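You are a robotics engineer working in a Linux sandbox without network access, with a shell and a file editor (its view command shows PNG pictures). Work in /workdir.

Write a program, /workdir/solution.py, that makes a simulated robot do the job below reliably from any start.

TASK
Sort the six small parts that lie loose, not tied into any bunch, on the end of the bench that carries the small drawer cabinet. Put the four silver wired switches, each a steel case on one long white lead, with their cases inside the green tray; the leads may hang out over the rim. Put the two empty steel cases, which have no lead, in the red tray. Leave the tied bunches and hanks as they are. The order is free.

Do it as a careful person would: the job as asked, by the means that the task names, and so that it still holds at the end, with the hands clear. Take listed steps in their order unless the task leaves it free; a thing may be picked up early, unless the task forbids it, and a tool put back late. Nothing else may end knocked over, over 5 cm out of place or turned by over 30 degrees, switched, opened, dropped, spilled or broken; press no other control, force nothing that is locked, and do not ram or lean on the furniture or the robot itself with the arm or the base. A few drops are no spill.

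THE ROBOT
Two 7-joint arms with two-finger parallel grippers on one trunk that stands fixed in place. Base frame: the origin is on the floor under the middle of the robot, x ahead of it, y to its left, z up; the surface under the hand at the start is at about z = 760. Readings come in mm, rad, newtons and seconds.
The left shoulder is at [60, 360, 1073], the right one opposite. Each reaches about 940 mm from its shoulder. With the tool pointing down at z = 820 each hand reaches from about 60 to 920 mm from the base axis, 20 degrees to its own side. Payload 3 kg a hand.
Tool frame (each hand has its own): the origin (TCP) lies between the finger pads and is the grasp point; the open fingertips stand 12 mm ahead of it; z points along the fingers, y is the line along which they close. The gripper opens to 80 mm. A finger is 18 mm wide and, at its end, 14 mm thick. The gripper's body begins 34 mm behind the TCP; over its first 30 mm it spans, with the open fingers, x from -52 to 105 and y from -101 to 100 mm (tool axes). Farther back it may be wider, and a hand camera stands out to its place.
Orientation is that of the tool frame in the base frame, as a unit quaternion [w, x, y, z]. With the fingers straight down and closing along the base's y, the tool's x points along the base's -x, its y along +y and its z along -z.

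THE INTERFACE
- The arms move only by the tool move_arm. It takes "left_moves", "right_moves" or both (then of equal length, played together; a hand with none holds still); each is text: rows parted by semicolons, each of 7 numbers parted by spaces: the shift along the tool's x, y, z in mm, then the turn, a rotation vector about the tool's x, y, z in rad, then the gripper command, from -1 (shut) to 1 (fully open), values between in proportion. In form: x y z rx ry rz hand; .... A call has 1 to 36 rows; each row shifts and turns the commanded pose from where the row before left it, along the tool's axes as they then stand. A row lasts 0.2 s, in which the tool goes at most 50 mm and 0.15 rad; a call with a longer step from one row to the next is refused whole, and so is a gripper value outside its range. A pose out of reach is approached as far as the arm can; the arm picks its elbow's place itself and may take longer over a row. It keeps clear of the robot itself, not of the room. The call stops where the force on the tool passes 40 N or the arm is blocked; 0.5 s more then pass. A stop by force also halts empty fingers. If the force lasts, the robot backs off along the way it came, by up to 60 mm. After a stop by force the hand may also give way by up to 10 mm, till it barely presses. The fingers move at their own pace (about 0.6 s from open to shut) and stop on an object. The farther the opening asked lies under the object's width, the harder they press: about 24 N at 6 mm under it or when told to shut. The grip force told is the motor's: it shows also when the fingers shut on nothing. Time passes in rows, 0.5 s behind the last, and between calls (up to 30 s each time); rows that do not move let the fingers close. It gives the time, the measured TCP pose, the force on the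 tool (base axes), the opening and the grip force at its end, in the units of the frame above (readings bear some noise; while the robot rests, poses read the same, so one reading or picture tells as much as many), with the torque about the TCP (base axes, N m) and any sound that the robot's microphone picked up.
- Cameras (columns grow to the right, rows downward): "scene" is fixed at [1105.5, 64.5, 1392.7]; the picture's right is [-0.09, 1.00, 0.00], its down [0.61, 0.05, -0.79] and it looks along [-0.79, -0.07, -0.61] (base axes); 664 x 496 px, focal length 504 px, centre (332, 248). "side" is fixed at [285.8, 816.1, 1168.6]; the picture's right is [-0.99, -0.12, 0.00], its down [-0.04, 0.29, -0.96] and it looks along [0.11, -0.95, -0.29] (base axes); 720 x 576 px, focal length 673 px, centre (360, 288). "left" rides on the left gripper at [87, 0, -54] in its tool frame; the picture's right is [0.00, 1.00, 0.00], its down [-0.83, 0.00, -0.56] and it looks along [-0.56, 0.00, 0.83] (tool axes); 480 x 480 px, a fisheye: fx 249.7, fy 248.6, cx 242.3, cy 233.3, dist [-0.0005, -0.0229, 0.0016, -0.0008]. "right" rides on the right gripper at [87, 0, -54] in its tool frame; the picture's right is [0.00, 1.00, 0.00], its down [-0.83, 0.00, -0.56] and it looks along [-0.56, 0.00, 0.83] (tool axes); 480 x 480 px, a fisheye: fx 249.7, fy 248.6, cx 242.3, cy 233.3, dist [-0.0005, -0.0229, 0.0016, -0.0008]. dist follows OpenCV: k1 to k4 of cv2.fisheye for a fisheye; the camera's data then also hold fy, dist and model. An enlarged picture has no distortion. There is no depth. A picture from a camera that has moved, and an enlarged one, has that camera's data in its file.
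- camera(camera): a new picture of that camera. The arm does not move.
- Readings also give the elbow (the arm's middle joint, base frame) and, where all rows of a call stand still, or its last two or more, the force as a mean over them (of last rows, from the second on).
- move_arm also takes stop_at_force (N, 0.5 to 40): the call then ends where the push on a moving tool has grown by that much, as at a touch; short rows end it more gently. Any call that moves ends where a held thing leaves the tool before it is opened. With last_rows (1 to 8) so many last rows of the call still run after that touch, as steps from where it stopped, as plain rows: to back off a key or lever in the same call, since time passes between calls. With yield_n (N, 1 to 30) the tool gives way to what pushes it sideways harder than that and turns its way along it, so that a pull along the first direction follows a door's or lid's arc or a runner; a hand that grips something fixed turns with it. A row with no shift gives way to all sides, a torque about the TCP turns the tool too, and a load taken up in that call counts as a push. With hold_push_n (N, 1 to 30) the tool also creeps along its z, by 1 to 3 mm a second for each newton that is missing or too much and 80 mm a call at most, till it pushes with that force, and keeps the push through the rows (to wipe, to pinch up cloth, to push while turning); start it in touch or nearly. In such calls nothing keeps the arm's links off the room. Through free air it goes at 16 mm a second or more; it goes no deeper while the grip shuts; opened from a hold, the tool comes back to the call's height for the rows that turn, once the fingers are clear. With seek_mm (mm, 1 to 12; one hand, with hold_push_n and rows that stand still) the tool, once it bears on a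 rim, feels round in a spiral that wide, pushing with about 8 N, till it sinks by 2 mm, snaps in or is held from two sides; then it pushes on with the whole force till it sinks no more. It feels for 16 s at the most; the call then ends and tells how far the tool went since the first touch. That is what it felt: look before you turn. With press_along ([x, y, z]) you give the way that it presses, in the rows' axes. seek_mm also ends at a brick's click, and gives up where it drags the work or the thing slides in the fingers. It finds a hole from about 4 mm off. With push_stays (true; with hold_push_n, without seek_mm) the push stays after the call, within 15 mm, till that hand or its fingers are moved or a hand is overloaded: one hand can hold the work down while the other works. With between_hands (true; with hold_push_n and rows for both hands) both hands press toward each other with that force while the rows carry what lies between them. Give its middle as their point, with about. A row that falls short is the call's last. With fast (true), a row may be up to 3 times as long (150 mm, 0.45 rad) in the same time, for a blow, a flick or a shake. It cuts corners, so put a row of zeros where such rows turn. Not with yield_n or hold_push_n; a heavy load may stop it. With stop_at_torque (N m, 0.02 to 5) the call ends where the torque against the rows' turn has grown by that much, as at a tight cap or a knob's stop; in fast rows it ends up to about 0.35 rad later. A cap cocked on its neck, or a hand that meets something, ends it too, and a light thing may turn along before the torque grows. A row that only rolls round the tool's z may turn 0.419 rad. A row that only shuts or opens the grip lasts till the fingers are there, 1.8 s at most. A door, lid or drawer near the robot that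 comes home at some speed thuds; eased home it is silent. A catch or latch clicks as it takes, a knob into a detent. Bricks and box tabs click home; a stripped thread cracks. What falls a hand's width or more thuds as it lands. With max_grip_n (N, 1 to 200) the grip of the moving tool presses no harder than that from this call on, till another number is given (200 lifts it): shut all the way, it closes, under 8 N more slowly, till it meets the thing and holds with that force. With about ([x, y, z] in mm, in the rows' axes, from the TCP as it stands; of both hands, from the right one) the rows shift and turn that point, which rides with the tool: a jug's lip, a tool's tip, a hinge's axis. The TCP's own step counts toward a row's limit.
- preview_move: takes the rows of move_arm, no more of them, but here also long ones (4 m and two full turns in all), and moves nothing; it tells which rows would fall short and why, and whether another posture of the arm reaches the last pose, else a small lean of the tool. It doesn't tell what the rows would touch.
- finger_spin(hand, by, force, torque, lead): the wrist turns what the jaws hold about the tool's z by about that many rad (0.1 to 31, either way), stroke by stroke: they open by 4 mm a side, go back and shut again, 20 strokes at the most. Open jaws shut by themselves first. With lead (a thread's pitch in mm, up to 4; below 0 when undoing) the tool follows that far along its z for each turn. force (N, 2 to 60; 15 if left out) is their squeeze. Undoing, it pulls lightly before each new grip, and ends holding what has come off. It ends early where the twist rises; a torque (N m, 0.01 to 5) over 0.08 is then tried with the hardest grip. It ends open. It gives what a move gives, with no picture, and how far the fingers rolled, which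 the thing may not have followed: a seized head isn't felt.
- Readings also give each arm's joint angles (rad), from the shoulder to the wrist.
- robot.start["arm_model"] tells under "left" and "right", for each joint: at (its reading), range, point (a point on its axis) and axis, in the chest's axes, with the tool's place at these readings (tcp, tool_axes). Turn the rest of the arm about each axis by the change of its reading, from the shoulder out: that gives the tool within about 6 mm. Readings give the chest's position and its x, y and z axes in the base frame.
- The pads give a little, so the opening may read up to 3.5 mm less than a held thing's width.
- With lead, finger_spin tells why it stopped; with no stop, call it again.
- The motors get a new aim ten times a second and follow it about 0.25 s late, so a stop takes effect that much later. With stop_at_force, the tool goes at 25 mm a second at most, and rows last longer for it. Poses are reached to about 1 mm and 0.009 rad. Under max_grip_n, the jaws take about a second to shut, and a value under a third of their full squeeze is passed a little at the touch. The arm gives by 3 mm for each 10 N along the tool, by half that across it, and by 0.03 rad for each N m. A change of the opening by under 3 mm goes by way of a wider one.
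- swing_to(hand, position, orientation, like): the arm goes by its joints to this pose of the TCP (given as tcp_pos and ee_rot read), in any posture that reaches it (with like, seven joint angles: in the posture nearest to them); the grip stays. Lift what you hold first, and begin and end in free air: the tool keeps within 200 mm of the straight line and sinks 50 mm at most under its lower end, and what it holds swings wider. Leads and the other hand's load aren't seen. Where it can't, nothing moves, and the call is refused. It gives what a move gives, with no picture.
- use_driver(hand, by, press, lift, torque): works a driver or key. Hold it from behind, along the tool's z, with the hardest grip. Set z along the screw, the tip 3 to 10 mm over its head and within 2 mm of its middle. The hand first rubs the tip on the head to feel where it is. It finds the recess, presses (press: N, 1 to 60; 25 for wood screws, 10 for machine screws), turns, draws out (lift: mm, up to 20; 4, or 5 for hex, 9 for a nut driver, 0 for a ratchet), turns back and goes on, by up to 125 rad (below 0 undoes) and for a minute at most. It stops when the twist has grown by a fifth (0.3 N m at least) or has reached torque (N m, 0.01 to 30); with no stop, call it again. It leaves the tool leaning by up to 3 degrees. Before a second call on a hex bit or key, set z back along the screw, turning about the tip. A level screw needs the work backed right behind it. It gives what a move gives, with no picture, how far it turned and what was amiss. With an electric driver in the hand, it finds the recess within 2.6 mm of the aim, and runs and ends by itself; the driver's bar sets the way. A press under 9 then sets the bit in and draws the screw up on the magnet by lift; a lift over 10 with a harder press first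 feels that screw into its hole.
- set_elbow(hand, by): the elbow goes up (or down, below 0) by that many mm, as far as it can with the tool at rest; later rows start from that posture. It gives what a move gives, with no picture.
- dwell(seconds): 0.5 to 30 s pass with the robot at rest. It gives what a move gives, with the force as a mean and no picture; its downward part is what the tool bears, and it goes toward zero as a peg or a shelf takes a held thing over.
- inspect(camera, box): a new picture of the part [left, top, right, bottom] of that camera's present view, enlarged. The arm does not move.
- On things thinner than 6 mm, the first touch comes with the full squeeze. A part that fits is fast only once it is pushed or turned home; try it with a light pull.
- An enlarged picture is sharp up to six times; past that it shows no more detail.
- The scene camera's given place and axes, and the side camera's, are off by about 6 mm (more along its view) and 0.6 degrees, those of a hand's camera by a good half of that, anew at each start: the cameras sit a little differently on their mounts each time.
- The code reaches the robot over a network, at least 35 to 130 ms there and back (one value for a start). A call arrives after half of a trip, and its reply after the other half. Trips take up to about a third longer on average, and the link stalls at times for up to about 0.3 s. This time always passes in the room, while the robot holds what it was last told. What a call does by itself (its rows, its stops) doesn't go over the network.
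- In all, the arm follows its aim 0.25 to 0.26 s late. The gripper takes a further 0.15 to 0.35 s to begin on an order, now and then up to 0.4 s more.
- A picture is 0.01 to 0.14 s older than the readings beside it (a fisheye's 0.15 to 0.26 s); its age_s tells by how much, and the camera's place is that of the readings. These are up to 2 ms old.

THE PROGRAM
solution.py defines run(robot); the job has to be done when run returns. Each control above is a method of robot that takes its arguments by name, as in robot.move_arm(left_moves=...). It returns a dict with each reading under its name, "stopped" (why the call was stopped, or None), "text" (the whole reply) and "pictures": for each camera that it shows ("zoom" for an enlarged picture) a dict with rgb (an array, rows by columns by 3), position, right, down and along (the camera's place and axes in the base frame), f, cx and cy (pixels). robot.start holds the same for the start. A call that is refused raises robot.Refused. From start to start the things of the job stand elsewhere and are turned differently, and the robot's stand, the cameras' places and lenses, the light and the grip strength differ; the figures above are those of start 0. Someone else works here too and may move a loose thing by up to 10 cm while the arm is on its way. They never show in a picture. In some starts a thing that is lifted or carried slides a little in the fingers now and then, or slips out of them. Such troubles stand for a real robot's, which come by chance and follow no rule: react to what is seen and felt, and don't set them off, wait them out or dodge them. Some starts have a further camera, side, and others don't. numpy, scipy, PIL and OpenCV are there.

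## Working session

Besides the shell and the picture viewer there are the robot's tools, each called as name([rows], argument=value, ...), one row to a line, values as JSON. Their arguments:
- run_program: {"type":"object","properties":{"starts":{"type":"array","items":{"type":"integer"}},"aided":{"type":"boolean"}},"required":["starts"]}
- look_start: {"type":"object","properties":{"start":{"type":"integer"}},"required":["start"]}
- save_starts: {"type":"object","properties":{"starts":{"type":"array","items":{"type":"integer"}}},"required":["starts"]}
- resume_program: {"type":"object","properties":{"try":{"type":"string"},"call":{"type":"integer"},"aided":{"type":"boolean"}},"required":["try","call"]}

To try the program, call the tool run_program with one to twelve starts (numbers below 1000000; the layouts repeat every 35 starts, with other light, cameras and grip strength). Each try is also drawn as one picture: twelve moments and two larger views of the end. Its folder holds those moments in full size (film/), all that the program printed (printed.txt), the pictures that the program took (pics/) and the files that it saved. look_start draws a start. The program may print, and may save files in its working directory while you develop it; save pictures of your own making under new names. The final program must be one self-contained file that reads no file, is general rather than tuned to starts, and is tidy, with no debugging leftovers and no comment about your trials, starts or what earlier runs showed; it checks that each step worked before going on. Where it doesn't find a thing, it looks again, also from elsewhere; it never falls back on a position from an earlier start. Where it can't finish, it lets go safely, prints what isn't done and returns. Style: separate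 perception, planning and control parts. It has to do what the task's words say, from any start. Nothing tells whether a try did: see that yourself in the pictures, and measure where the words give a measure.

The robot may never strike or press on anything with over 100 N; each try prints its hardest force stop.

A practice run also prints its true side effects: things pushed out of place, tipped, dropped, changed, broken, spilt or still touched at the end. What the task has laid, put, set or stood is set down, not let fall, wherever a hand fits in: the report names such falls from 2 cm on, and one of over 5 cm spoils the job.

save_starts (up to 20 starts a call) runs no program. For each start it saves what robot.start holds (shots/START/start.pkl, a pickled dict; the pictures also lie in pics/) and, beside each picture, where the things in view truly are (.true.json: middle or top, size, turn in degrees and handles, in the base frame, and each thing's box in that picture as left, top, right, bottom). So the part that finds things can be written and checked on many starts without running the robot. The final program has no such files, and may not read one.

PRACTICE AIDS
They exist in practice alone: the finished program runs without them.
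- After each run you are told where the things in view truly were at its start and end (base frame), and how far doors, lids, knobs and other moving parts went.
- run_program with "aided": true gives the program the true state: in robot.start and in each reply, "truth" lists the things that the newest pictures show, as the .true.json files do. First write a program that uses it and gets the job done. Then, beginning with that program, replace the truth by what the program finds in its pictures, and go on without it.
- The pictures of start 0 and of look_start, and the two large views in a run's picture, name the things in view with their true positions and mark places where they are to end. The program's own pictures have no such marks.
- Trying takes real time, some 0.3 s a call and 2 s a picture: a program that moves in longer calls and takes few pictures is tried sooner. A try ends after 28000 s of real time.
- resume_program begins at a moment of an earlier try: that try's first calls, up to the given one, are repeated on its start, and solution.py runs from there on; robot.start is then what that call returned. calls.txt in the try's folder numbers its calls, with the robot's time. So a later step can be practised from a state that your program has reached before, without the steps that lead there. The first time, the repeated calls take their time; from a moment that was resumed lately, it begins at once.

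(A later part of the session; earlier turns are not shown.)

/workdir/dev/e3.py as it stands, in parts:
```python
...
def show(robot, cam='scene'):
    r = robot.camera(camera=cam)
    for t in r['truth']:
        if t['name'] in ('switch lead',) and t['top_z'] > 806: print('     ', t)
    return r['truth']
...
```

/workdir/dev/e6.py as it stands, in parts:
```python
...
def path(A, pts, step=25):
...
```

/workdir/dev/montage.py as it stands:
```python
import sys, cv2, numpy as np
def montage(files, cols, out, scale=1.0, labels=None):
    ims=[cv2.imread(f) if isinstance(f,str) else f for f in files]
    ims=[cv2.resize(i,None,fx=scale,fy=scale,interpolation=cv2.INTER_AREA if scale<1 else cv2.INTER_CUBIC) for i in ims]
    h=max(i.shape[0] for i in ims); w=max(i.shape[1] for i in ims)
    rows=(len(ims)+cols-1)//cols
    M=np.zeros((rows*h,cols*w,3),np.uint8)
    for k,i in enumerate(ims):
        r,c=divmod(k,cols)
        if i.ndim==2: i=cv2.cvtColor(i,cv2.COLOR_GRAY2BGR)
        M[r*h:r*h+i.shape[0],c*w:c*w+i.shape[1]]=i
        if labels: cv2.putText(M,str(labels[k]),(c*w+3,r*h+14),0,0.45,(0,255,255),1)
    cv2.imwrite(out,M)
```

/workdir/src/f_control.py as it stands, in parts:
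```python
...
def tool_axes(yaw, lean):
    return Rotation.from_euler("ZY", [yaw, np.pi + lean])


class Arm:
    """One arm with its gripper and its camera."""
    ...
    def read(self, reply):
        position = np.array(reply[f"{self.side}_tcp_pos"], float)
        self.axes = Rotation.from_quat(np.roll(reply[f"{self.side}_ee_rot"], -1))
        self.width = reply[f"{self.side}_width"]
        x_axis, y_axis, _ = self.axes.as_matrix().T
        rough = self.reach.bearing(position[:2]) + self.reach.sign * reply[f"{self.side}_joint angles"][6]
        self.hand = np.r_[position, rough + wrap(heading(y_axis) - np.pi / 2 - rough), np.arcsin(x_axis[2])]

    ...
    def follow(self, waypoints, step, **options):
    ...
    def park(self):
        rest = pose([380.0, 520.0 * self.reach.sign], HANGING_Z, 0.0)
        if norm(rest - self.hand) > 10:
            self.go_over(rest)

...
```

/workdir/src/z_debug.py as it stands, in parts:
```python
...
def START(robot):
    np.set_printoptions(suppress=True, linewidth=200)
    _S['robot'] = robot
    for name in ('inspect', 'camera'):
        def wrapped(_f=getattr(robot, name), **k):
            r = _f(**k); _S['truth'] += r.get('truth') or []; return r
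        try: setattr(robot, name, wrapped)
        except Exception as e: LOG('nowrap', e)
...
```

```bash
cd /workdir; cut -c1-230 runs/009_start0/dbg.txt; cat > dev/show.py <<'EOF'
import sys,glob,os; sys.path.insert(0,'/workdir/dev')
from montage import montage
import cv2
# show.py cols size pattern...
cols,size=int(sys.argv[1]),int(sys.argv[2]); F=[]
for p in sys.argv[3:]: F+=sorted(glob.glob('/workdir/runs/'+p))
ims=[cv2.imread(f) for f in F]; ims=[cv2.resize(i,None,fx=size/max(i.shape),fy=size/max(i.shape),interpolation=cv2.INTER_AREA) for i in ims]
montage(ims,cols,'/workdir/view/a.png',1,[f.split('/runs/')[1].split('_start')[1][:-4] for f in F])
EOF
python3 dev/show.py 5 390 '009_start0/d*_plan.jpg' '009_start*/d*_lost.jpg' '009_start0/d0[3-9]*_survey.jpg'
```

```text
    5 001 SURVEY g0.69[508,92]w(2,1,4d) r0.66[418,-116]s(3,2,7d) g0.65[439,163]w(2,-1,-2d) r0.62[731,-61]s(0,2,-7d) g0.55[549,-73]w(1,1,-3d) g0.53[409,-40]w(3,1,-1d) | [262,74]g(2,-0,-0d) [270,-117]r(3,1,0d) (np.float64(207.5), np
    5     truth s[415,-118,764 t0] s[731,-63,764 t0] w[406,-41,764 t1] w[548,-74,764 t1] w[437,164,764 t0] w[506,91,766 t16]
    5   costs [('g', [508.0, 92.0], 0.51), ('r', [418.0, -116.0], 0.0), ('g', [439.0, 163.0], 0.39), ('r', [731.0, -61.0], 0.0), ('g', [549.0, -73.0], 0.6), ('g', [409.0, -40.0], 0.31)]
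   21 002 tray  | [268,-117]r(1,1,-0d) 
   29 003 tray  | [266,-120]r(-1,-2,-0d) 
   29   calibration left [1.5 0.9]
   33 004 tray  | [267,-118]r(-0,0,-0d) 
   38   examine [ 415.6 -117.8] [24. 19.] score 0.63 grain -0.73 shade 0.44 clarity 0.00
   38 005 close r0.63[416,-118]s(1,0,3d) |  
   38   plan left red grasp 0.00 [ 415.62 -117.75  773.     -0.44    0.  ] 36 place -0.18 [ 286.24 -140.33  776.     -0.4     0.  ]
   49   picked [ 415.8  -118.2   772.6    -0.44   -0.  ] 23.7
   52 006 glance  | [266,-118]r(-1,0,-0d) 
   57    stop left [ 286.8 -141.2  776.4   -0.4   -0. ] 23.7 stopped in row 13 (left hand): the force on the tool changed by as much as was asked; the commanded pose now lies on the []
   57   placed [ 286.8 -141.2  776.4   -0.4   -0. ] 23.7
   62 007 tray r0.66[286,-141]s(0,-0,8d) | [267,-118]r(-0,0,1d) 
   68 008 SURVEY g0.69[507,91]w(1,0,2d) g0.64[437,162]w(0,-2,-2d) r0.62[730,-62]s(-1,1,-7d) g0.55[547,-74]w(-1,-0,0d) g0.54[408,-41]w(2,-0,-1d) | [261,73]g(1,-1,-0d) [269,-118]r(2,-0,1d) (np.float64(207.5), np.float64(195.5))
   68     truth s[286,-141,768 t0] s[731,-63,764 t0] w[406,-41,764 t1] w[548,-74,764 t1] w[437,164,764 t0] w[506,91,766 t16]
   68   costs [('g', [507.0, 91.0], 0.51), ('g', [437.0, 162.0], 0.39), ('r', [730.0, -62.0], 0.0), ('g', [547.0, -74.0], 0.6), ('g', [408.0, -41.0], 0.31)]
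   82 009 tray r0.68[286,-141]s(-0,-0,-6d) | [267,-118]r(-0,-0,1d) 
   88   examine [731.1 -64.6] [24. 19.] score 0.53 grain -0.79 shade 0.47 clarity -0.00
   88 010 close r0.53[731,-65]s(0,-2,-0d) |  
   88   plan left red grasp 0.20 [731.11 -64.57 773.7   -3.26   0.1 ] 36 place -0.17 [ 250.31 -103.63  776.     -3.65    0.  ]
   94   short [731.11 -64.57 830.    -3.26   0.1 ] [736.7  -10.2  835.1    0.36   0.21]
   95   short [731.11 -64.57 830.    -3.26   0.1 ] [734.2  -12.9  835.6    0.1    0.21]
   95 SETBACK the hand did not get where it should
   99 011 SURVEY g0.70[507,91]w(1,0,4d) g0.65[437,162]w(0,-2,-2d) r0.61[730,-62]s(-1,2,6d) g0.55[547,-74]w(-1,0,-2d) g0.53[408,-41]w(2,-0,-1d) | [261,73]g(1,-1,-0d) [269,-118]r(2,-0,1d) (np.float64(207.5), np.float64(195.5))
   99     truth s[286,-141,768 t0] s[731,-63,764 t0] w[406,-41,764 t1] w[548,-74,764 t1] w[437,164,764 t0] w[506,91,766 t16]
   99   costs [('g', [507.0, 91.0], 0.51), ('g', [437.0, 162.0], 0.39), ('r', [730.0, -62.0], 1.0), ('g', [547.0, -74.0], 0.6), ('g', [408.0, -41.0], 0.31)]
  114 012 tray  | [260,74]g(-0,-0,-0d) 
  118   examine [406.1 -42.7] [24. 19.] score 0.51 grain 1.89 shade 0.39 clarity 1.24
  118 013 close g0.51[406,-43]w(0,-2,0d) |  
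  122 014 tray  | [260,74]g(-0,0,-0d) 
  127   examine [436.7 163.8] [24. 19.] score 0.70 grain 2.23 shade 0.23 clarity 1.30
  127 015 close g0.70[437,164]w(-0,-0,1d) |  
  127   plan left green grasp 0.00 [436.66 163.82 773.    -2.07   0.  ] 36 place 0.48 [235.04  58.11 776.     0.32   0.  ]
  139   picked [437.   164.   773.5   -2.07  -0.  ] 23.2
  150 016 glance  | [260,74]g(-0,-0,0d) 
  159    stop left [235.4   57.1  777.8    0.31  -0.  ] 23.2 stopped in row 13 (left hand): the force on the tool changed by as much as was asked; the commanded pose now lies on the []
  159   placed [235.4   57.1  777.8    0.31  -0.  ] 23.2
  164 017 tray r0.59[232,54]w(1,-1,-10d) | [260,74]g(-0,-0,0d) 
  169 018 SURVEY g0.70[507,91]w(1,0,4d) r0.62[730,-62]s(-1,1,-7d) g0.54[548,-74]w(-0,0,0d) g0.53[408,-41]w(2,0,-1d) | [261,73]g(1,-1,-0d) [269,-118]r(2,0,1d) (np.float64(207.5), np.float64(195.5))
  169     truth s[286,-141,768 t0] s[731,-63,764 t0] w[406,-41,764 t1] w[548,-74,764 t1] w[231,55,771 t21] w[506,91,766 t16]
  169   costs [('g', [507.0, 91.0], 0.51), ('r', [730.0, -62.0], 1.0), ('g', [548.0, -74.0], 0.6), ('g', [408.0, -41.0], 0.31)]
  182 019 tray r0.57[232,55]w(1,0,-0d) | [260,73]g(-0,-1,-0d) 
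  186   examine [406.1 -42.4] [24. 19.] score 0.52 grain 1.94 shade 0.31 clarity 1.30
  186 020 close g0.52[406,-42]w(0,-1,-1d) |  
  186   plan left green grasp 0.00 [406.07 -42.37 773.    -1.25   0.  ] 36 place 1.24 [265.65  56.18 776.     0.06   0.  ]
  197   picked [405.9  -43.1  773.6   -1.24  -0.  ] 23.4
  206 021 glance  | [260,73]g(-0,-1,0d) 
  214    stop left [265.7   56.1  778.9    0.05   0.  ] 22.9 stopped in row 12 (left hand): the force on the tool changed by as much as was asked; the commanded pose now lies on the []
  214   placed [265.7   56.1  778.9    0.05   0.  ] 22.9
  220 022 tray r0.62[262,57]w(-1,-1,2d) r0.54[230,55]w(1,-0,-7d) | [260,74]g(-0,-0,-0d) 
  226 023 SURVEY g0.70[507,91]w(1,0,4d) r0.62[730,-62]s(-1,1,-6d) g0.54[547,-74]w(-1,-0,-2d) | [261,73]g(1,-1,-0d) [269,-118]r(2,-0,1d) (np.float64(207.5), np.float64(195.5))
  226     truth s[286,-141,768 t0] s[731,-63,764 t0] w[263,58,774 t29] w[548,-74,764 t1] w[229,55,771 t19] w[506,91,766 t16]
  226   costs [('g', [507.0, 91.0], 0.51), ('r', [730.0, -62.0], 1.0), ('g', [547.0, -74.0], 0.6)]
  237 024 tray r0.63[264,58]w(1,-0,3d) r0.52[230,55]w(1,-0,-6d) | [260,74]g(-0,-0,-0d) 
  242   examine [506.1  90.5] [24. 19.] score 0.66 grain 0.98 shade 0.30 clarity 1.08
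  242 025 close g0.66[506,90]w(0,-1,-2d) |  
  242   plan left green grasp 0.00 [506.09  90.47 773.    -1.25   0.  ] 36 place 0.38 [251.34 108.86 776.    -4.23   0.  ]
  253   picked [505.9   89.6  772.6   -1.25  -0.  ] 23.3
  267 026 glance  |  
  270 027 lost  |  
  289    stop left [505.3   90.8  773.9   -1.25  -0.  ] 23.3 stopped in row 26 (left hand): the force on the tool changed by as much as was asked; the commanded pose now lies on the []
  293 SETBACK the green tray is not where it was
  296 028 SURVEY g0.69[505,93]w(-0,1,0d) r0.63[730,-62]s(-1,1,-7d) g0.54[547,-74]w(-1,0,-3d) | [261,73]g(1,-1,-0d) [269,-118]r(2,-0,1d) (np.float64(207.5), np.float64(195.5))
  296     truth s[286,-141,768 t0] s[731,-63,764 t0] w[263,58,774 t29] w[548,-74,764 t1] w[229,55,771 t19] w[505,92,767 t18]
  296   costs [('g', [505.0, 93.0], 1.54), ('r', [730.0, -62.0], 1.0), ('g', [547.0, -74.0], 0.6)]
  308 029 tray r0.63[263,58]w(0,0,8d) r0.54[231,55]w(2,-0,-4d) | [260,74]g(-0,-0,-0d) 
  314   examine [547.8 -73.9] [24. 19.] score 0.69 grain 2.01 shade 0.33 clarity 1.30
  314 030 close g0.69[548,-74]w(-0,0,2d) |  
  314   plan left green grasp 0.00 [547.85 -73.9  773.    -2.24   0.  ] 36 place -0.22 [251.47 108.67 776.    -1.24   0.  ]
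  326   picked [548.4  -73.4  772.5   -2.24  -0.  ] 23.5
  336 031 glance  | [260,74]g(-0,-0,0d) 
  345    stop left [250.3  108.9  776.2   -1.24  -0.  ] 23.5 stopped in row 13 (left hand): the force on the tool changed by as much as was asked; the commanded pose now lies on the []
  345   placed [250.3  108.9  776.2   -1.24  -0.  ] 23.5
  350 032 tray r0.63[250,108]w(-0,-1,-2d) r0.54[231,54]w(2,-0,2d) r0.50[263,57]w(1,0,4d) r0.36[314,24]w(52,-33,13d) | [260,74]g(0,-0,-0d) 
  356 033 SURVEY g0.70[505,93]w(0,1,3d) r0.62[731,-62]s(-0,1,-8d) | [261,73]g(1,-1,-1d) [269,-118]r(2,-0,1d) (np.float64(207.5), np.float64(195.5))
  356     truth s[286,-141,768 t0] s[731,-63,764 t0] w[262,57,773 t29] w[250,109,771 t19] w[229,54,770 t11] w[505,92,767 t18]
  356   costs [('g', [505.0, 93.0], 1.54), ('r', [731.0, -62.0], 1.0)]
  370 034 tray r0.68[286,-141]s(0,-0,-7d) | [267,-118]r(0,-0,1d) 
  376   examine [730.4 -64.7] [24. 19.] score 0.52 grain -0.84 shade 0.47 clarity -0.00
  376 035 close r0.52[730,-65]s(-1,-2,2d) |  
  376   plan left red grasp 0.20 [730.36 -64.71 773.7   -3.2    0.1 ] 36 place -0.17 [ 250.74 -103.6   776.     -3.65    0.  ]
  381   short [730.36 -64.71 830.    -3.2    0.1 ] [738.9  -10.9  853.8    0.41   0.22]
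  382   short [730.36 -64.71 830.    -3.2    0.1 ] [736.   -12.2  852.1    0.21   0.22]
  382 SETBACK the hand did not get where it should
  387 036 SURVEY g0.69[505,92]w(0,0,4d) r0.62[730,-62]s(-1,1,-7d) | [261,73]g(1,-1,-0d) [269,-118]r(2,-0,1d) (np.float64(207.5), np.float64(195.5))
  387     truth s[286,-141,768 t0] s[731,-63,764 t0] w[262,57,773 t29] w[250,109,771 t19] w[229,54,770 t11] w[505,92,767 t18]
  387   costs [('g', [505.0, 92.0], 1.54), ('r', [730.0, -62.0], 2.0)]
  400 037 tray r0.63[250,108]w(-0,-1,-1d) r0.53[231,54]w(2,-0,1d) r0.51[263,58]w(1,1,1d) | [260,74]g(-0,-0,-0d) 
  405   examine [504.5  91.6] [24. 19.] score 0.65 grain 0.49 shade 0.41 clarity 1.05
  405 038 close g0.65[505,92]w(-0,-0,1d) |  
  405   plan left green grasp 0.00 [504.53  91.64 773.    -1.25   0.  ] 36 place 4.07 [294.31  66.91 776.    -2.93   0.  ]
  415   picked [504.1   92.4  772.9   -1.25  -0.  ] 23.4
  425 039 glance  |  
  426 040 lost  |  
  444    stop left [506.9   91.4  774.    -1.25   0.  ] 23.5 stopped in row 25 (left hand): the force on the tool changed by as much as was asked; the commanded pose now lies on the []
  448 SETBACK the green tray is not where it was
  451 041 SURVEY g0.69[507,93]w(0,1,4d) r0.62[730,-62]s(-1,1,-7d) | [261,73]g(1,-1,-0d) [269,-118]r(2,-0,1d) (np.float64(207.5), np.float64(195.5))
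  451     truth s[286,-141,768 t0] s[731,-63,764 t0] w[262,57,773 t29] w[250,109,771 t19] w[229,54,770 t11] w[507,92,767 t20]
  451   costs [('g', [507.0, 93.0], 2.54), ('r', [730.0, -62.0], 2.0)]
  462 042 tray r0.68[286,-141]s(-0,0,-7d) | [267,-118]r(-0,0,1d) 
  468   examine [730.7 -64.3] [24. 19.] score 0.51 grain -0.83 shade 0.48 clarity -0.00
  468 043 close r0.51[731,-64]s(-0,-1,-2d) |  
  468   plan left red grasp 0.60 [730.73 -64.31 774.75  -1.71  -0.25] 31 place -0.17 [ 250.44 -103.48  776.     -3.65    0.  ]
  480   picked [731.6  -64.5  774.3   -1.71  -0.25] 18.5
  485 044 glance  | [268,-119]r(1,-1,0d) 
  490    stop left [ 250.   -103.8   782.4    -3.66   -0.  ] 18.3 stopped in row 11 (left hand): the force on the tool changed by as much as was asked; the commanded pose now lies on the []
  490   placed [ 250.   -103.8   782.4    -3.66   -0.  ] 18.3
  496 045 tray r0.65[286,-141]s(0,-0,-7d) r0.65[254,-106]s(1,-1,-6d) | [267,-119]r(-0,-1,1d) 
  505 046 SURVEY g0.70[507,93]w(0,1,4d) | [261,73]g(1,-1,-0d) [269,-119]r(2,-1,1d) (np.float64(207.5), np.float64(195.5))
  505     truth s[286,-141,768 t0] s[253,-105,768 t0] w[262,57,773 t29] w[250,109,771 t19] w[229,54,770 t11] w[507,92,767 t20]
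  505   costs [('g', [507.0, 93.0], 2.54)]
  518 047 tray r0.62[250,108]w(0,-1,-1d) r0.55[230,53]w(1,-1,-2d) r0.49[263,57]w(1,0,1d) | [260,74]g(-0,-0,-0d) 
  523   examine [506.5  92.6] [24. 19.] score 0.64 grain 0.05 shade 0.44 clarity 1.02
  523 048 close g0.64[506,93]w(-1,1,4d) |  
  523   plan left green grasp 0.78 [506.45  92.58 773.    -1.05   0.  ] 39 place 4.08 [294.39  66.76 776.    -2.93   0.  ]
  533   picked [506.8   93.3  773.3   -1.05   0.  ] 23.7
  543 049 glance  |  
  545 050 lost  |  
  564    stop left [507.3   92.3  772.8   -1.05   0.  ] 23.6 stopped in row 26 (left hand): the force on the tool changed by as much as was asked; the commanded pose now lies on the []
  567 SETBACK the green tray is not where it was
  570 051 SURVEY g0.71[506,95]w(-0,1,1d) | [261,73]g(1,-1,-0d) [269,-118]r(2,-0,1d) (np.float64(207.5), np.float64(195.5))
  570     truth s[286,-141,768 t0] s[253,-105,768 t0] w[262,57,773 t29] w[250,109,771 t19] w[229,54,770 t11] w[506,94,766 t16]
  570   costs [('g', [506.0, 95.0], 3.49)]
  583 052 tray r0.55[250,109]w(0,-0,-1d) r0.54[230,53]w(1,-1,-2d) r0.49[263,57]w(1,0,3d) | [260,74]g(0,-0,-0d) 
  588   examine [505.5  94.6] [24. 19.] score 0.67 grain 1.28 shade 0.32 clarity 1.06
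  588 053 close g0.67[506,95]w(-0,1,1d) |  
  588   plan left green grasp 0.78 [505.53  94.58 773.    -0.91   0.  ] 39 place 4.08 [294.59  66.76 776.    -2.93   0.  ]
  598   picked [506.3   94.2  773.3   -0.91  -0.  ] 23.2
  608 054 glance  |  
  610 055 lost  |  
  632 SETBACK the green tray is not where it was
  635 056 SURVEY  | [261,73]g(1,-1,-0d) [269,-119]r(2,-1,1d) (np.float64(207.5), np.float64(195.5))
  635     truth s[286,-141,768 t0] s[253,-105,768 t0] w[262,57,773 t29] w[250,109,771 t19] w[229,54,770 t11] w[506,95,766 t15]
  646 057 tray r0.66[250,108]w(0,-1,-2d) r0.53[231,53]w(2,-1,-2d) r0.50[263,57]w(1,0,4d) | [260,73]g(0,-1,-0d) 
  651 058 tray r0.67[286,-142]s(0,-1,-7d) r0.63[254,-106]s(1,-1,7d) | [267,-119]r(-0,-1,1d) 
  655   examine [250.1 108.1] [24. 19.] score 0.63 grain 0.48 shade 0.71 clarity 0.99
  655 059 close g0.63[250,108]w(0,-1,-1d) |  
  658   examine [229.2  52.7] [24. 19.] score 0.46 grain 0.41 shade 0.56 clarity 1.07
  658 060 close g0.46[229,53]w(0,-1,-4d) |  
  661   examine [262.4  56.8] [24. 19.] score 0.52 grain 0.24 shade 0.92 clarity 1.07
  661 061 close g0.52[262,57]w(0,-0,-2d) |  
  664   examine [ 286.3 -141.3] [24. 19.] score 0.64 grain -0.86 shade 0.91 clarity -0.01
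  664 062 close r0.64[286,-141]s(0,-0,8d) |  
  667   examine [ 252.8 -105. ] [24. 19.] score 0.64 grain -0.79 shade 0.70 clarity -0.01
  667 063 close r0.64[253,-105]s(-0,0,0d) |  
  671 064 SURVEY  | [261,73]g(1,-1,-1d) [268,-119]r(1,-1,1d) (np.float64(207.5), np.float64(195.5))
  671     truth s[286,-141,768 t0] s[253,-105,768 t0] w[262,57,773 t29] w[250,109,771 t19] w[229,54,770 t11] w[506,95,766 t15]
  684 065 tray r0.65[250,108]w(-0,-1,-1d) r0.53[230,53]w(1,-1,-2d) r0.49[262,58]w(0,1,6d) r0.38[313,23]w(51,-34,1d) | [260,74]g(-0,-0,-0d) 
  689 066 tray r0.68[286,-142]s(-0,-1,-8d) r0.64[253,-106]s(0,-1,7d) | [267,-119]r(-0,-1,1d) 
```

View /workdir/view/a.png

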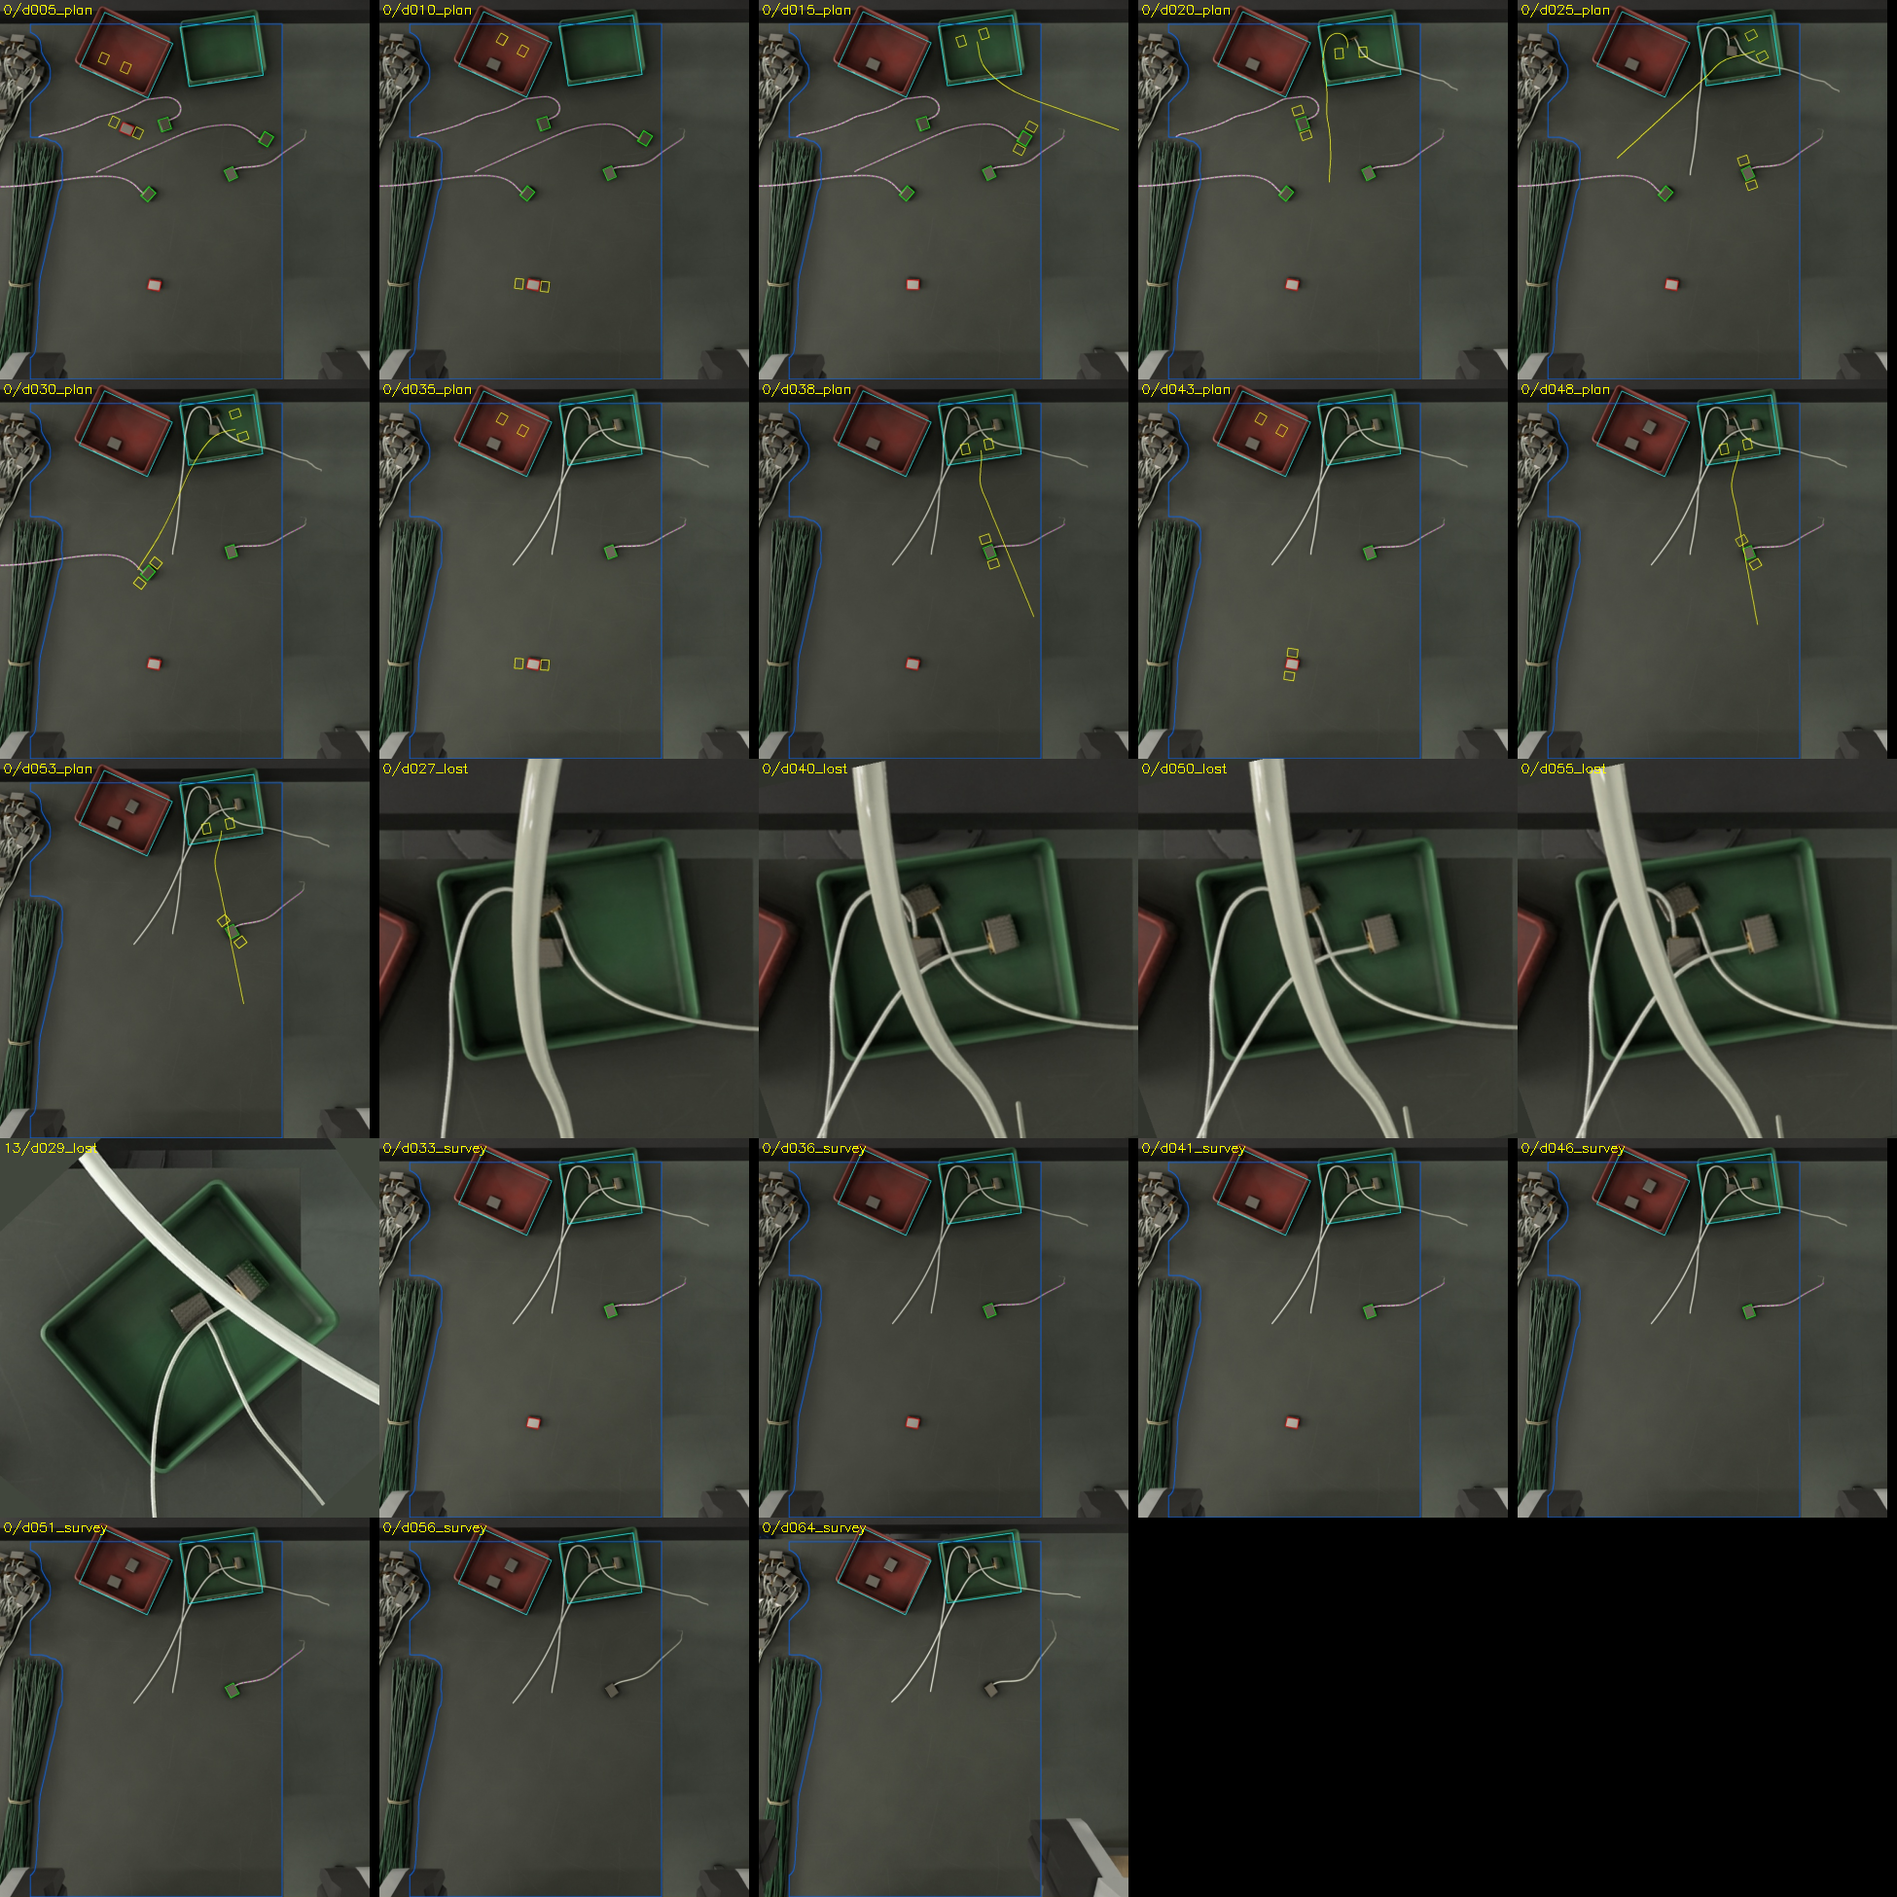

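```bash
cd /workdir; grep -hE "plan|SETBACK|short|placed|picked" runs/009_start1/dbg.txt runs/009_start13/dbg.txt | cut -c1-170; grep -h truth runs/009_start1/dbg.txt runs/009_start13/dbg.txt; python3 dev/show.py 6 330 '009_start1/d0[1-9]*_plan.jpg' $(ls runs/009_start1/d*_tray.jpg | tail -2 | head -1 | sed 's/runs.//') '009_start13/d0[1-9]*_plan.jpg' $(ls runs/009_start13/d*_tray.jpg | tail -2 | head -1| sed 's/runs.//')
```

```text
   37   plan left red grasp 0.00 [ 493.31 -221.21  773.     -0.64    0.  ] 36 place -0.18 [ 327.16 -132.24  776.     -1.07    0.  ]
   48   picked [ 495.1  -220.6   772.5    -0.63   -0.  ] 23.5
   57   placed [ 327.8  -131.1   776.4    -1.07    0.  ] 23.5
   87   plan left green grasp 0.00 [ 483.54 -137.65  773.     -1.97    0.  ] 36 place 0.12 [268.46  77.05 776.     0.87   0.  ]
   98   picked [ 483.7  -135.8   773.9    -1.97   -0.  ] 23.3
  119   placed [269.1   77.6  778.5    0.88  -0.  ] 23.2
  154   short [371.47 112.8  966.35   0.01   0.25] [376.1  114.   964.5    0.     0.25]
  160   plan left green grasp 0.14 [565.88 177.11 773.    -2.07   0.  ] 36 place 0.15 [291.05 143.39 776.    -0.56   0.  ]
  172   picked [566.1  177.1  773.4   -2.07  -0.  ] 22.9
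  191   placed [292.   144.2  777.4   -0.55   0.01] 22.9
  222   plan left green grasp 0.74 [559.35 -68.66 773.    -1.83   0.  ] 36 place 0.35 [282.68 103.83 776.    -1.34   0.  ]
  234   picked [559.1  -69.1  774.4   -1.83  -0.  ] 23.0
  251   placed [282.5  104.9  779.5   -1.34  -0.  ] 23.0
  282   short [639.35   8.38 896.35  -0.     0.25] [636.7   12.   896.8   -0.     0.25]
  283   plan left green grasp 0.00 [569.68  11.61 773.    -2.53   0.  ] 36 place 2.63 [328.69 151.66 776.     0.74   0.  ]
  296   picked [570.7   10.1  773.    -2.53   0.  ] 23.2
  317   placed [329.7  151.5  779.3    0.74   0.  ] 22.9
  329   short [ 530.57   10.   1256.35    0.      0.25] [ 531.4    12.3  1260.3     0.01    0.25]
  348   plan left red grasp 0.14 [619.56 -23.11 773.    -1.19   0.  ] 36 place -0.17 [312.13 -86.62 776.    -4.32   0.  ]
  358   picked [620.   -23.3  772.9   -1.19  -0.  ] 23.5
  376   placed [312.5  -86.9  776.9   -4.32   0.  ] 23.2
    3   short [ 380. -520. 1120.    0.    0.] [ 376.9 -520.2 1117.4    0.     0. ]
   40   plan left red grasp 0.00 [ 346.47 -166.02  773.     -0.24    0.  ] 36 place -0.19 [437.42 -31.18 776.    -1.76   0.  ]
   51   picked [ 346.9  -164.9   773.4    -0.23    0.  ] 23.5
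   61   placed [438.8  -30.1  777.3   -1.77  -0.  ] 23.5
   92   short [675.   100.05 896.38  -0.01   0.25] [672.1   99.8  899.3   -0.     0.25]
   93   plan left red grasp 0.00 [604.56 101.74 773.    -0.81   0.  ] 36 place -0.19 [448.38 -89.58 776.    -1.76   0.  ]
  103   picked [601.5  102.8  772.5   -0.81   0.  ] 23.6
  111   placed [449.4  -89.7  776.7   -1.77  -0.  ] 23.3
  124   short [ 530.48   10.3  1256.38    0.      0.25] [ 533.4     7.4  1256.4    -0.      0.25]
  141   short [ 380.  520. 1120.    0.    0.] [ 380.    516.3  1118.2     0.01   -0.01]
  165   plan right green grasp 0.00 [472.49 200.72 773.     0.96   0.  ] 36 place 0.04 [282.11 167.63 776.     0.38   0.  ]
  172   short [472.49 200.72 830.     0.96   0.  ] [471.6  201.5  825.8    0.96  -0.01]
  178   picked [474.3  200.1  774.6    0.96   0.  ] 24.1
  192   short [282.11 167.63 830.     0.38   0.  ] [283.6  170.9  833.2    0.38  -0.  ]
  196   placed [279.6  167.6  777.7    0.38  -0.  ] 23.8
  209   short [ 380. -520. 1120.    0.    0.] [ 377.8 -520.3 1116.6    0.     0. ]
  229   short [ 380.  520. 1120.    0.    0.] [ 383.5  516.6 1122.9   -0.    -0. ]
  234   short [377.95 173.34 967.2   -0.01   0.25] [373.7  174.9  967.3   -0.01   0.25]
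  240   plan right green grasp 0.00 [291.24 -26.85 773.     0.99   0.  ] 36 place -0.38 [276.99 210.93 776.     2.33   0.  ]
  251   picked [290.5 -25.1 774.7   1.   -0. ] 22.9
  268   placed [277.1  210.8  778.     2.33   0.  ] 22.8
  282   short [ 380. -520. 1120.    0.    0.] [ 382.  -524.9 1113.8   -0.     0. ]
  286   short [ 530.48   10.3  1256.38    0.      0.25] [ 530.7     7.2  1259.7    -0.      0.25]
  302   short [ 380.  520. 1120.    0.    0.] [ 380.8  523.  1116.9    0.    -0. ]
  313   short [624.46  61.7  897.2    0.     0.25] [627.6   59.7  899.6    0.     0.25]
  314   plan right green grasp 0.54 [554.5   72.12 773.     1.45   0.  ] 36 place 0.91 [293.03 137.68 776.     3.89   0.  ]
  325   picked [554.9   71.8  774.4    1.44   0.  ] 22.9
  336   short [ 293.03  137.68 1120.      3.89    0.  ] [ 296.    138.3  1125.2     3.89    0.01]
  349   short [ 554.5    72.12 1120.      1.45    0.  ] [ 556.     69.9  1116.8     1.45    0.  ]
  363 SETBACK the green tray is not where it was
  367   short [ 380. -520. 1120.    0.    0.] [ 379.7 -515.3 1120.5    0.    -0. ]
  372   short [ 530.48   10.3  1256.38    0.      0.25] [ 526.6     2.5  1257.      0.      0.24]
  388   short [ 380.  520. 1120.    0.    0.] [ 380.3  526.9 1122.5   -0.     0. ]
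  394   short [378.56 173.72 967.2   -0.01   0.25] [376.9  170.7  964.7    0.     0.25]
  400   plan right green grasp 0.00 [508.26  52.49 773.    -0.15   0.  ] 36 place 0.69 [269.3  165.   776.     0.64   0.  ]
  410   picked [505.6   53.   773.8   -0.15  -0.  ] 23.2
  427   placed [269.1  165.4  777.6    0.63  -0.  ] 23.0
  459   short [ 380.  520. 1120.    0.    0.] [ 375.8  518.2 1120.7   -0.     0. ]
  470   short [625.91  74.03 897.2    0.     0.25] [624.3   72.6  900.9    0.01   0.25]
  471   plan right green grasp 0.00 [554.34  75.42 773.     1.95   0.  ] 36 place 2.88 [327.98 152.35 776.     2.85   0.  ]
  483   picked [555.2   76.7  774.9    1.95   0.01] 22.8
  501   placed [327.1  153.7  778.9    2.86  -0.  ] 22.8
  515   short [ 380. -520. 1120.    0.    0.] [ 376.3 -517.5 1120.9    0.    -0. ]
    5     truth s[618,-22,764 t0] s[493,-221,764 t0] w[564,172,764 t1] w[570,11,764 t1] w[559,-75,764 t1] w[484,-139,764 t0]
   67     truth s[618,-22,764 t0] s[327,-129,768 t0] w[564,172,764 t1] w[570,11,764 t1] w[559,-75,764 t1] w[484,-139,764 t0]
  130     truth s[618,-22,764 t0] s[327,-129,768 t0] w[564,172,764 t1] w[570,11,764 t1] w[559,-75,764 t1] w[272,81,768 t0]
  202     truth s[618,-22,764 t0] s[327,-129,768 t0] w[290,143,772 t24] w[570,11,764 t1] w[558,-75,764 t0] w[275,56,779 t101]
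  263     truth s[618,-22,764 t0] s[327,-129,768 t0] w[290,143,771 t24] w[570,11,764 t1] w[284,97,771 t21] w[289,50,773 t137]
  330     truth s[618,-22,764 t0] s[327,-129,768 t0] w[284,145,771 t21] w[323,153,778 t90] w[283,98,771 t18] w[297,44,773 t135]
  392     truth s[312,-89,768 t0] s[327,-129,768 t0] w[284,145,771 t21] w[323,153,778 t90] w[283,98,771 t18] w[297,44,773 t135]
  433     truth s[312,-89,768 t0] s[327,-129,768 t0] w[284,145,771 t21] w[323,153,778 t90] w[283,98,771 t18] w[297,44,773 t135]
    7     truth s[605,102,764 t0] s[347,-165,764 t0] w[554,64,764 t1] w[509,55,764 t1] w[292,-26,764 t0] w[473,201,772 t55]
   72     truth s[605,102,764 t0] s[442,-31,768 t0] w[554,64,764 t1] w[509,55,764 t1] w[292,-26,764 t0] w[473,201,772 t55]
  125     truth s[445,-92,768 t0] s[442,-31,768 t0] w[554,64,764 t1] w[509,55,764 t1] w[292,-26,764 t0] w[473,201,772 t55]
  213     truth s[445,-92,768 t0] s[442,-31,768 t0] w[554,64,764 t1] w[509,55,764 t1] w[292,-26,764 t0] w[294,174,770 t12]
  288     truth s[445,-92,768 t0] s[442,-31,768 t0] w[554,64,764 t1] w[509,55,764 t1] w[276,212,770 t16] w[296,175,771 t19]
  373     truth s[445,-92,768 t0] s[442,-31,768 t0] w[555,76,764 t1] w[509,55,764 t1] w[276,212,770 t16] w[296,175,771 t19]
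  444     truth s[445,-92,768 t0] s[442,-31,768 t0] w[555,76,764 t1] w[271,168,770 t16] w[276,212,770 t13] w[299,174,771 t21]
  520     truth s[445,-92,768 t0] s[442,-31,768 t0] w[315,153,771 t23] w[270,169,770 t14] w[278,221,769 t11] w[299,180,771 t23]
```

View /workdir/view/a.png

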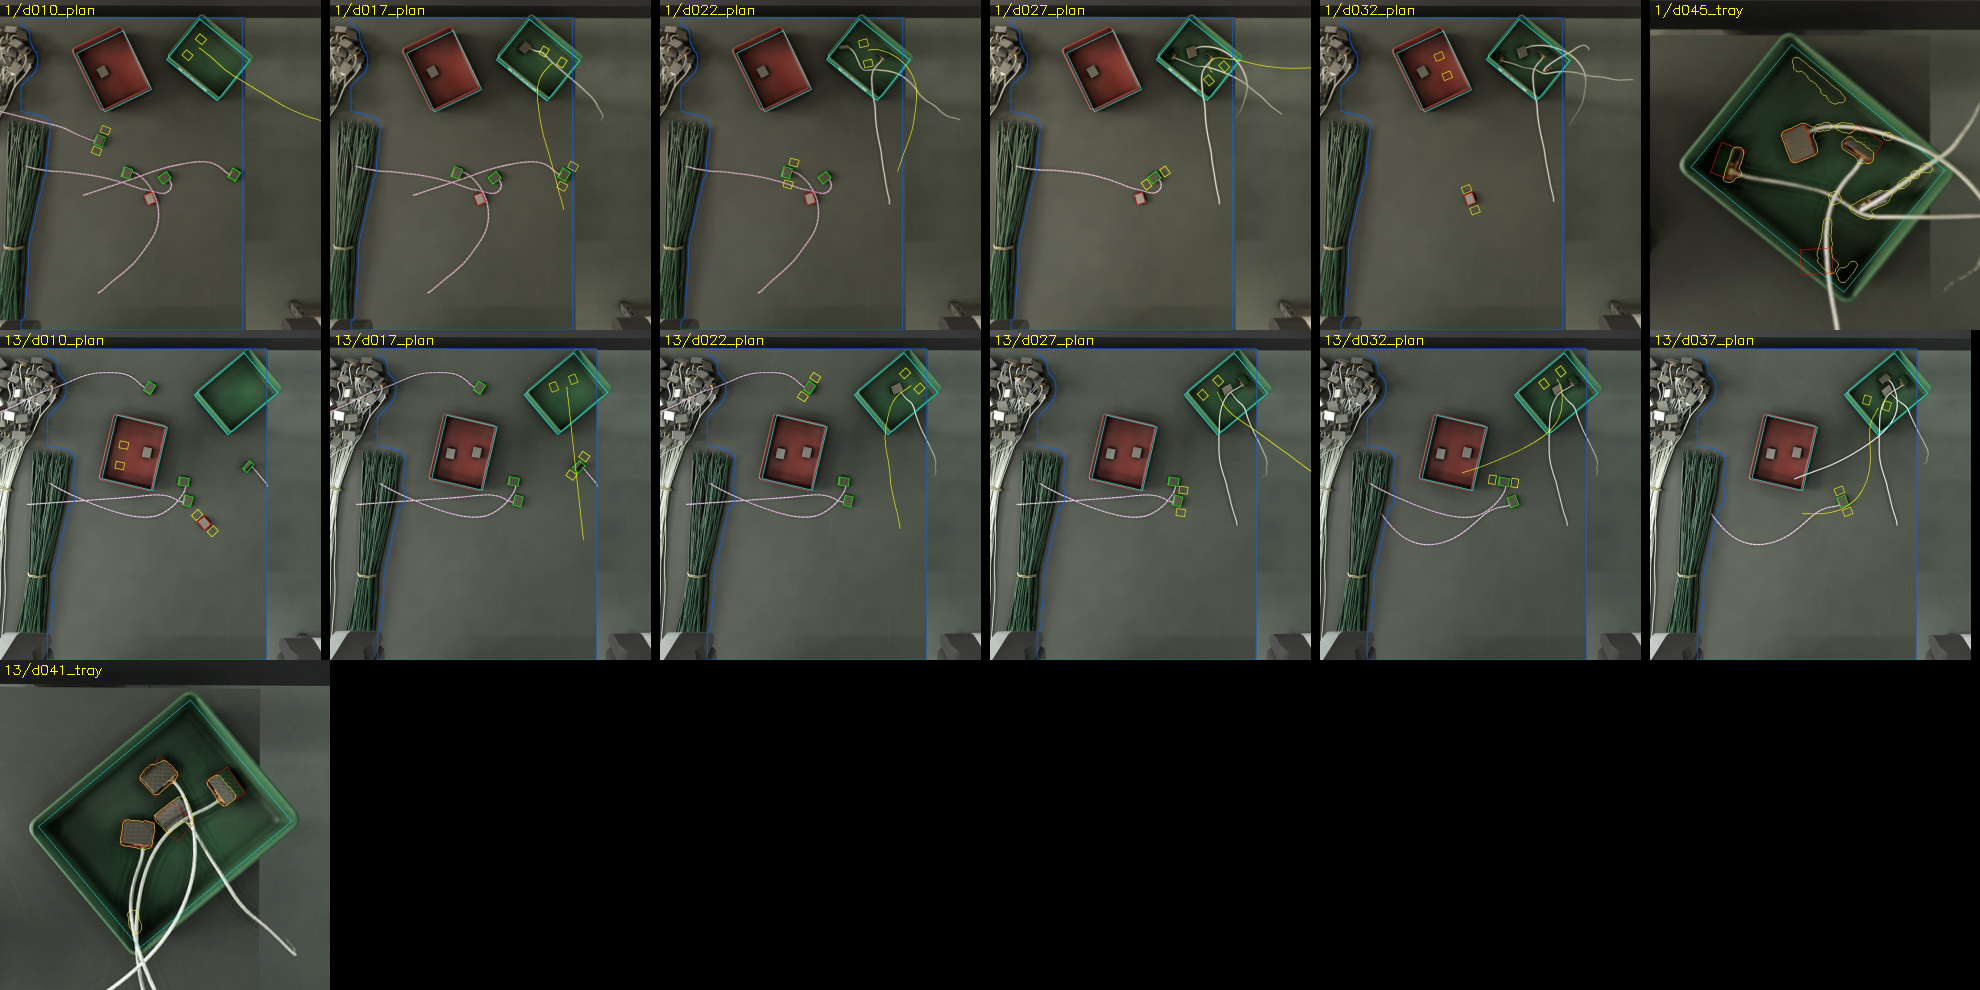

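```bash
cd /workdir; cat src/a_head.py src/b_perc.py src/c_leads.py src/d_scene.py src/e_plan.py src/f_control.py src/z_debug.py > solution.py; cat >> solution.py <<'EOF'
def run(robot):
    START(robot)
    L,R=Arm(robot,'left'),Arm(robot,'right'); R.park()
    cmd=L.hand.copy(); print(cmd)
    def go(goal,step,**k):
        nonlocal cmd
        L.hand,L.axes=cmd,tool_axes(*cmd[3:])
        L.follow([goal],step,**k); cmd=goal
        out=[L.hand-goal]
        for s in (0.5,1.0):
            r=robot.dwell(seconds=s); L.read(r); out.append(L.hand-goal)
        print(goal,*[(o*[1,1,1,1000,1000]).round(1) for o in out])
    for g,s in (([675,100,896,0,.25],45),([604,101,890,-.8,0],30),([604,101,830,-.8,0],30),([604,101,800,-.8,0],5),([530,10,1256,0,.25],45),([650,-50,890,-2.5,0],45),([650,-50,830,-2.5,0],30),([650,-50,780,-2.5,0],5)):
        go(np.array(g,float),s)
    r=robot.move_arm(left_moves='0 0 5 0 0 0 1;0 0 5 0 0 0 1;0 0 5 0 0 0 1',stop_at_force=4); print(r['stopped']); L.read(r); cmd[2]=L.hand[2]; print(L.hand)
    for g,s in (([650,-50,890,-2.5,0],30),([530,10,1256,0,.25],45)):
        go(np.array(g,float),s)
EOF
```

```text
(no output)
```

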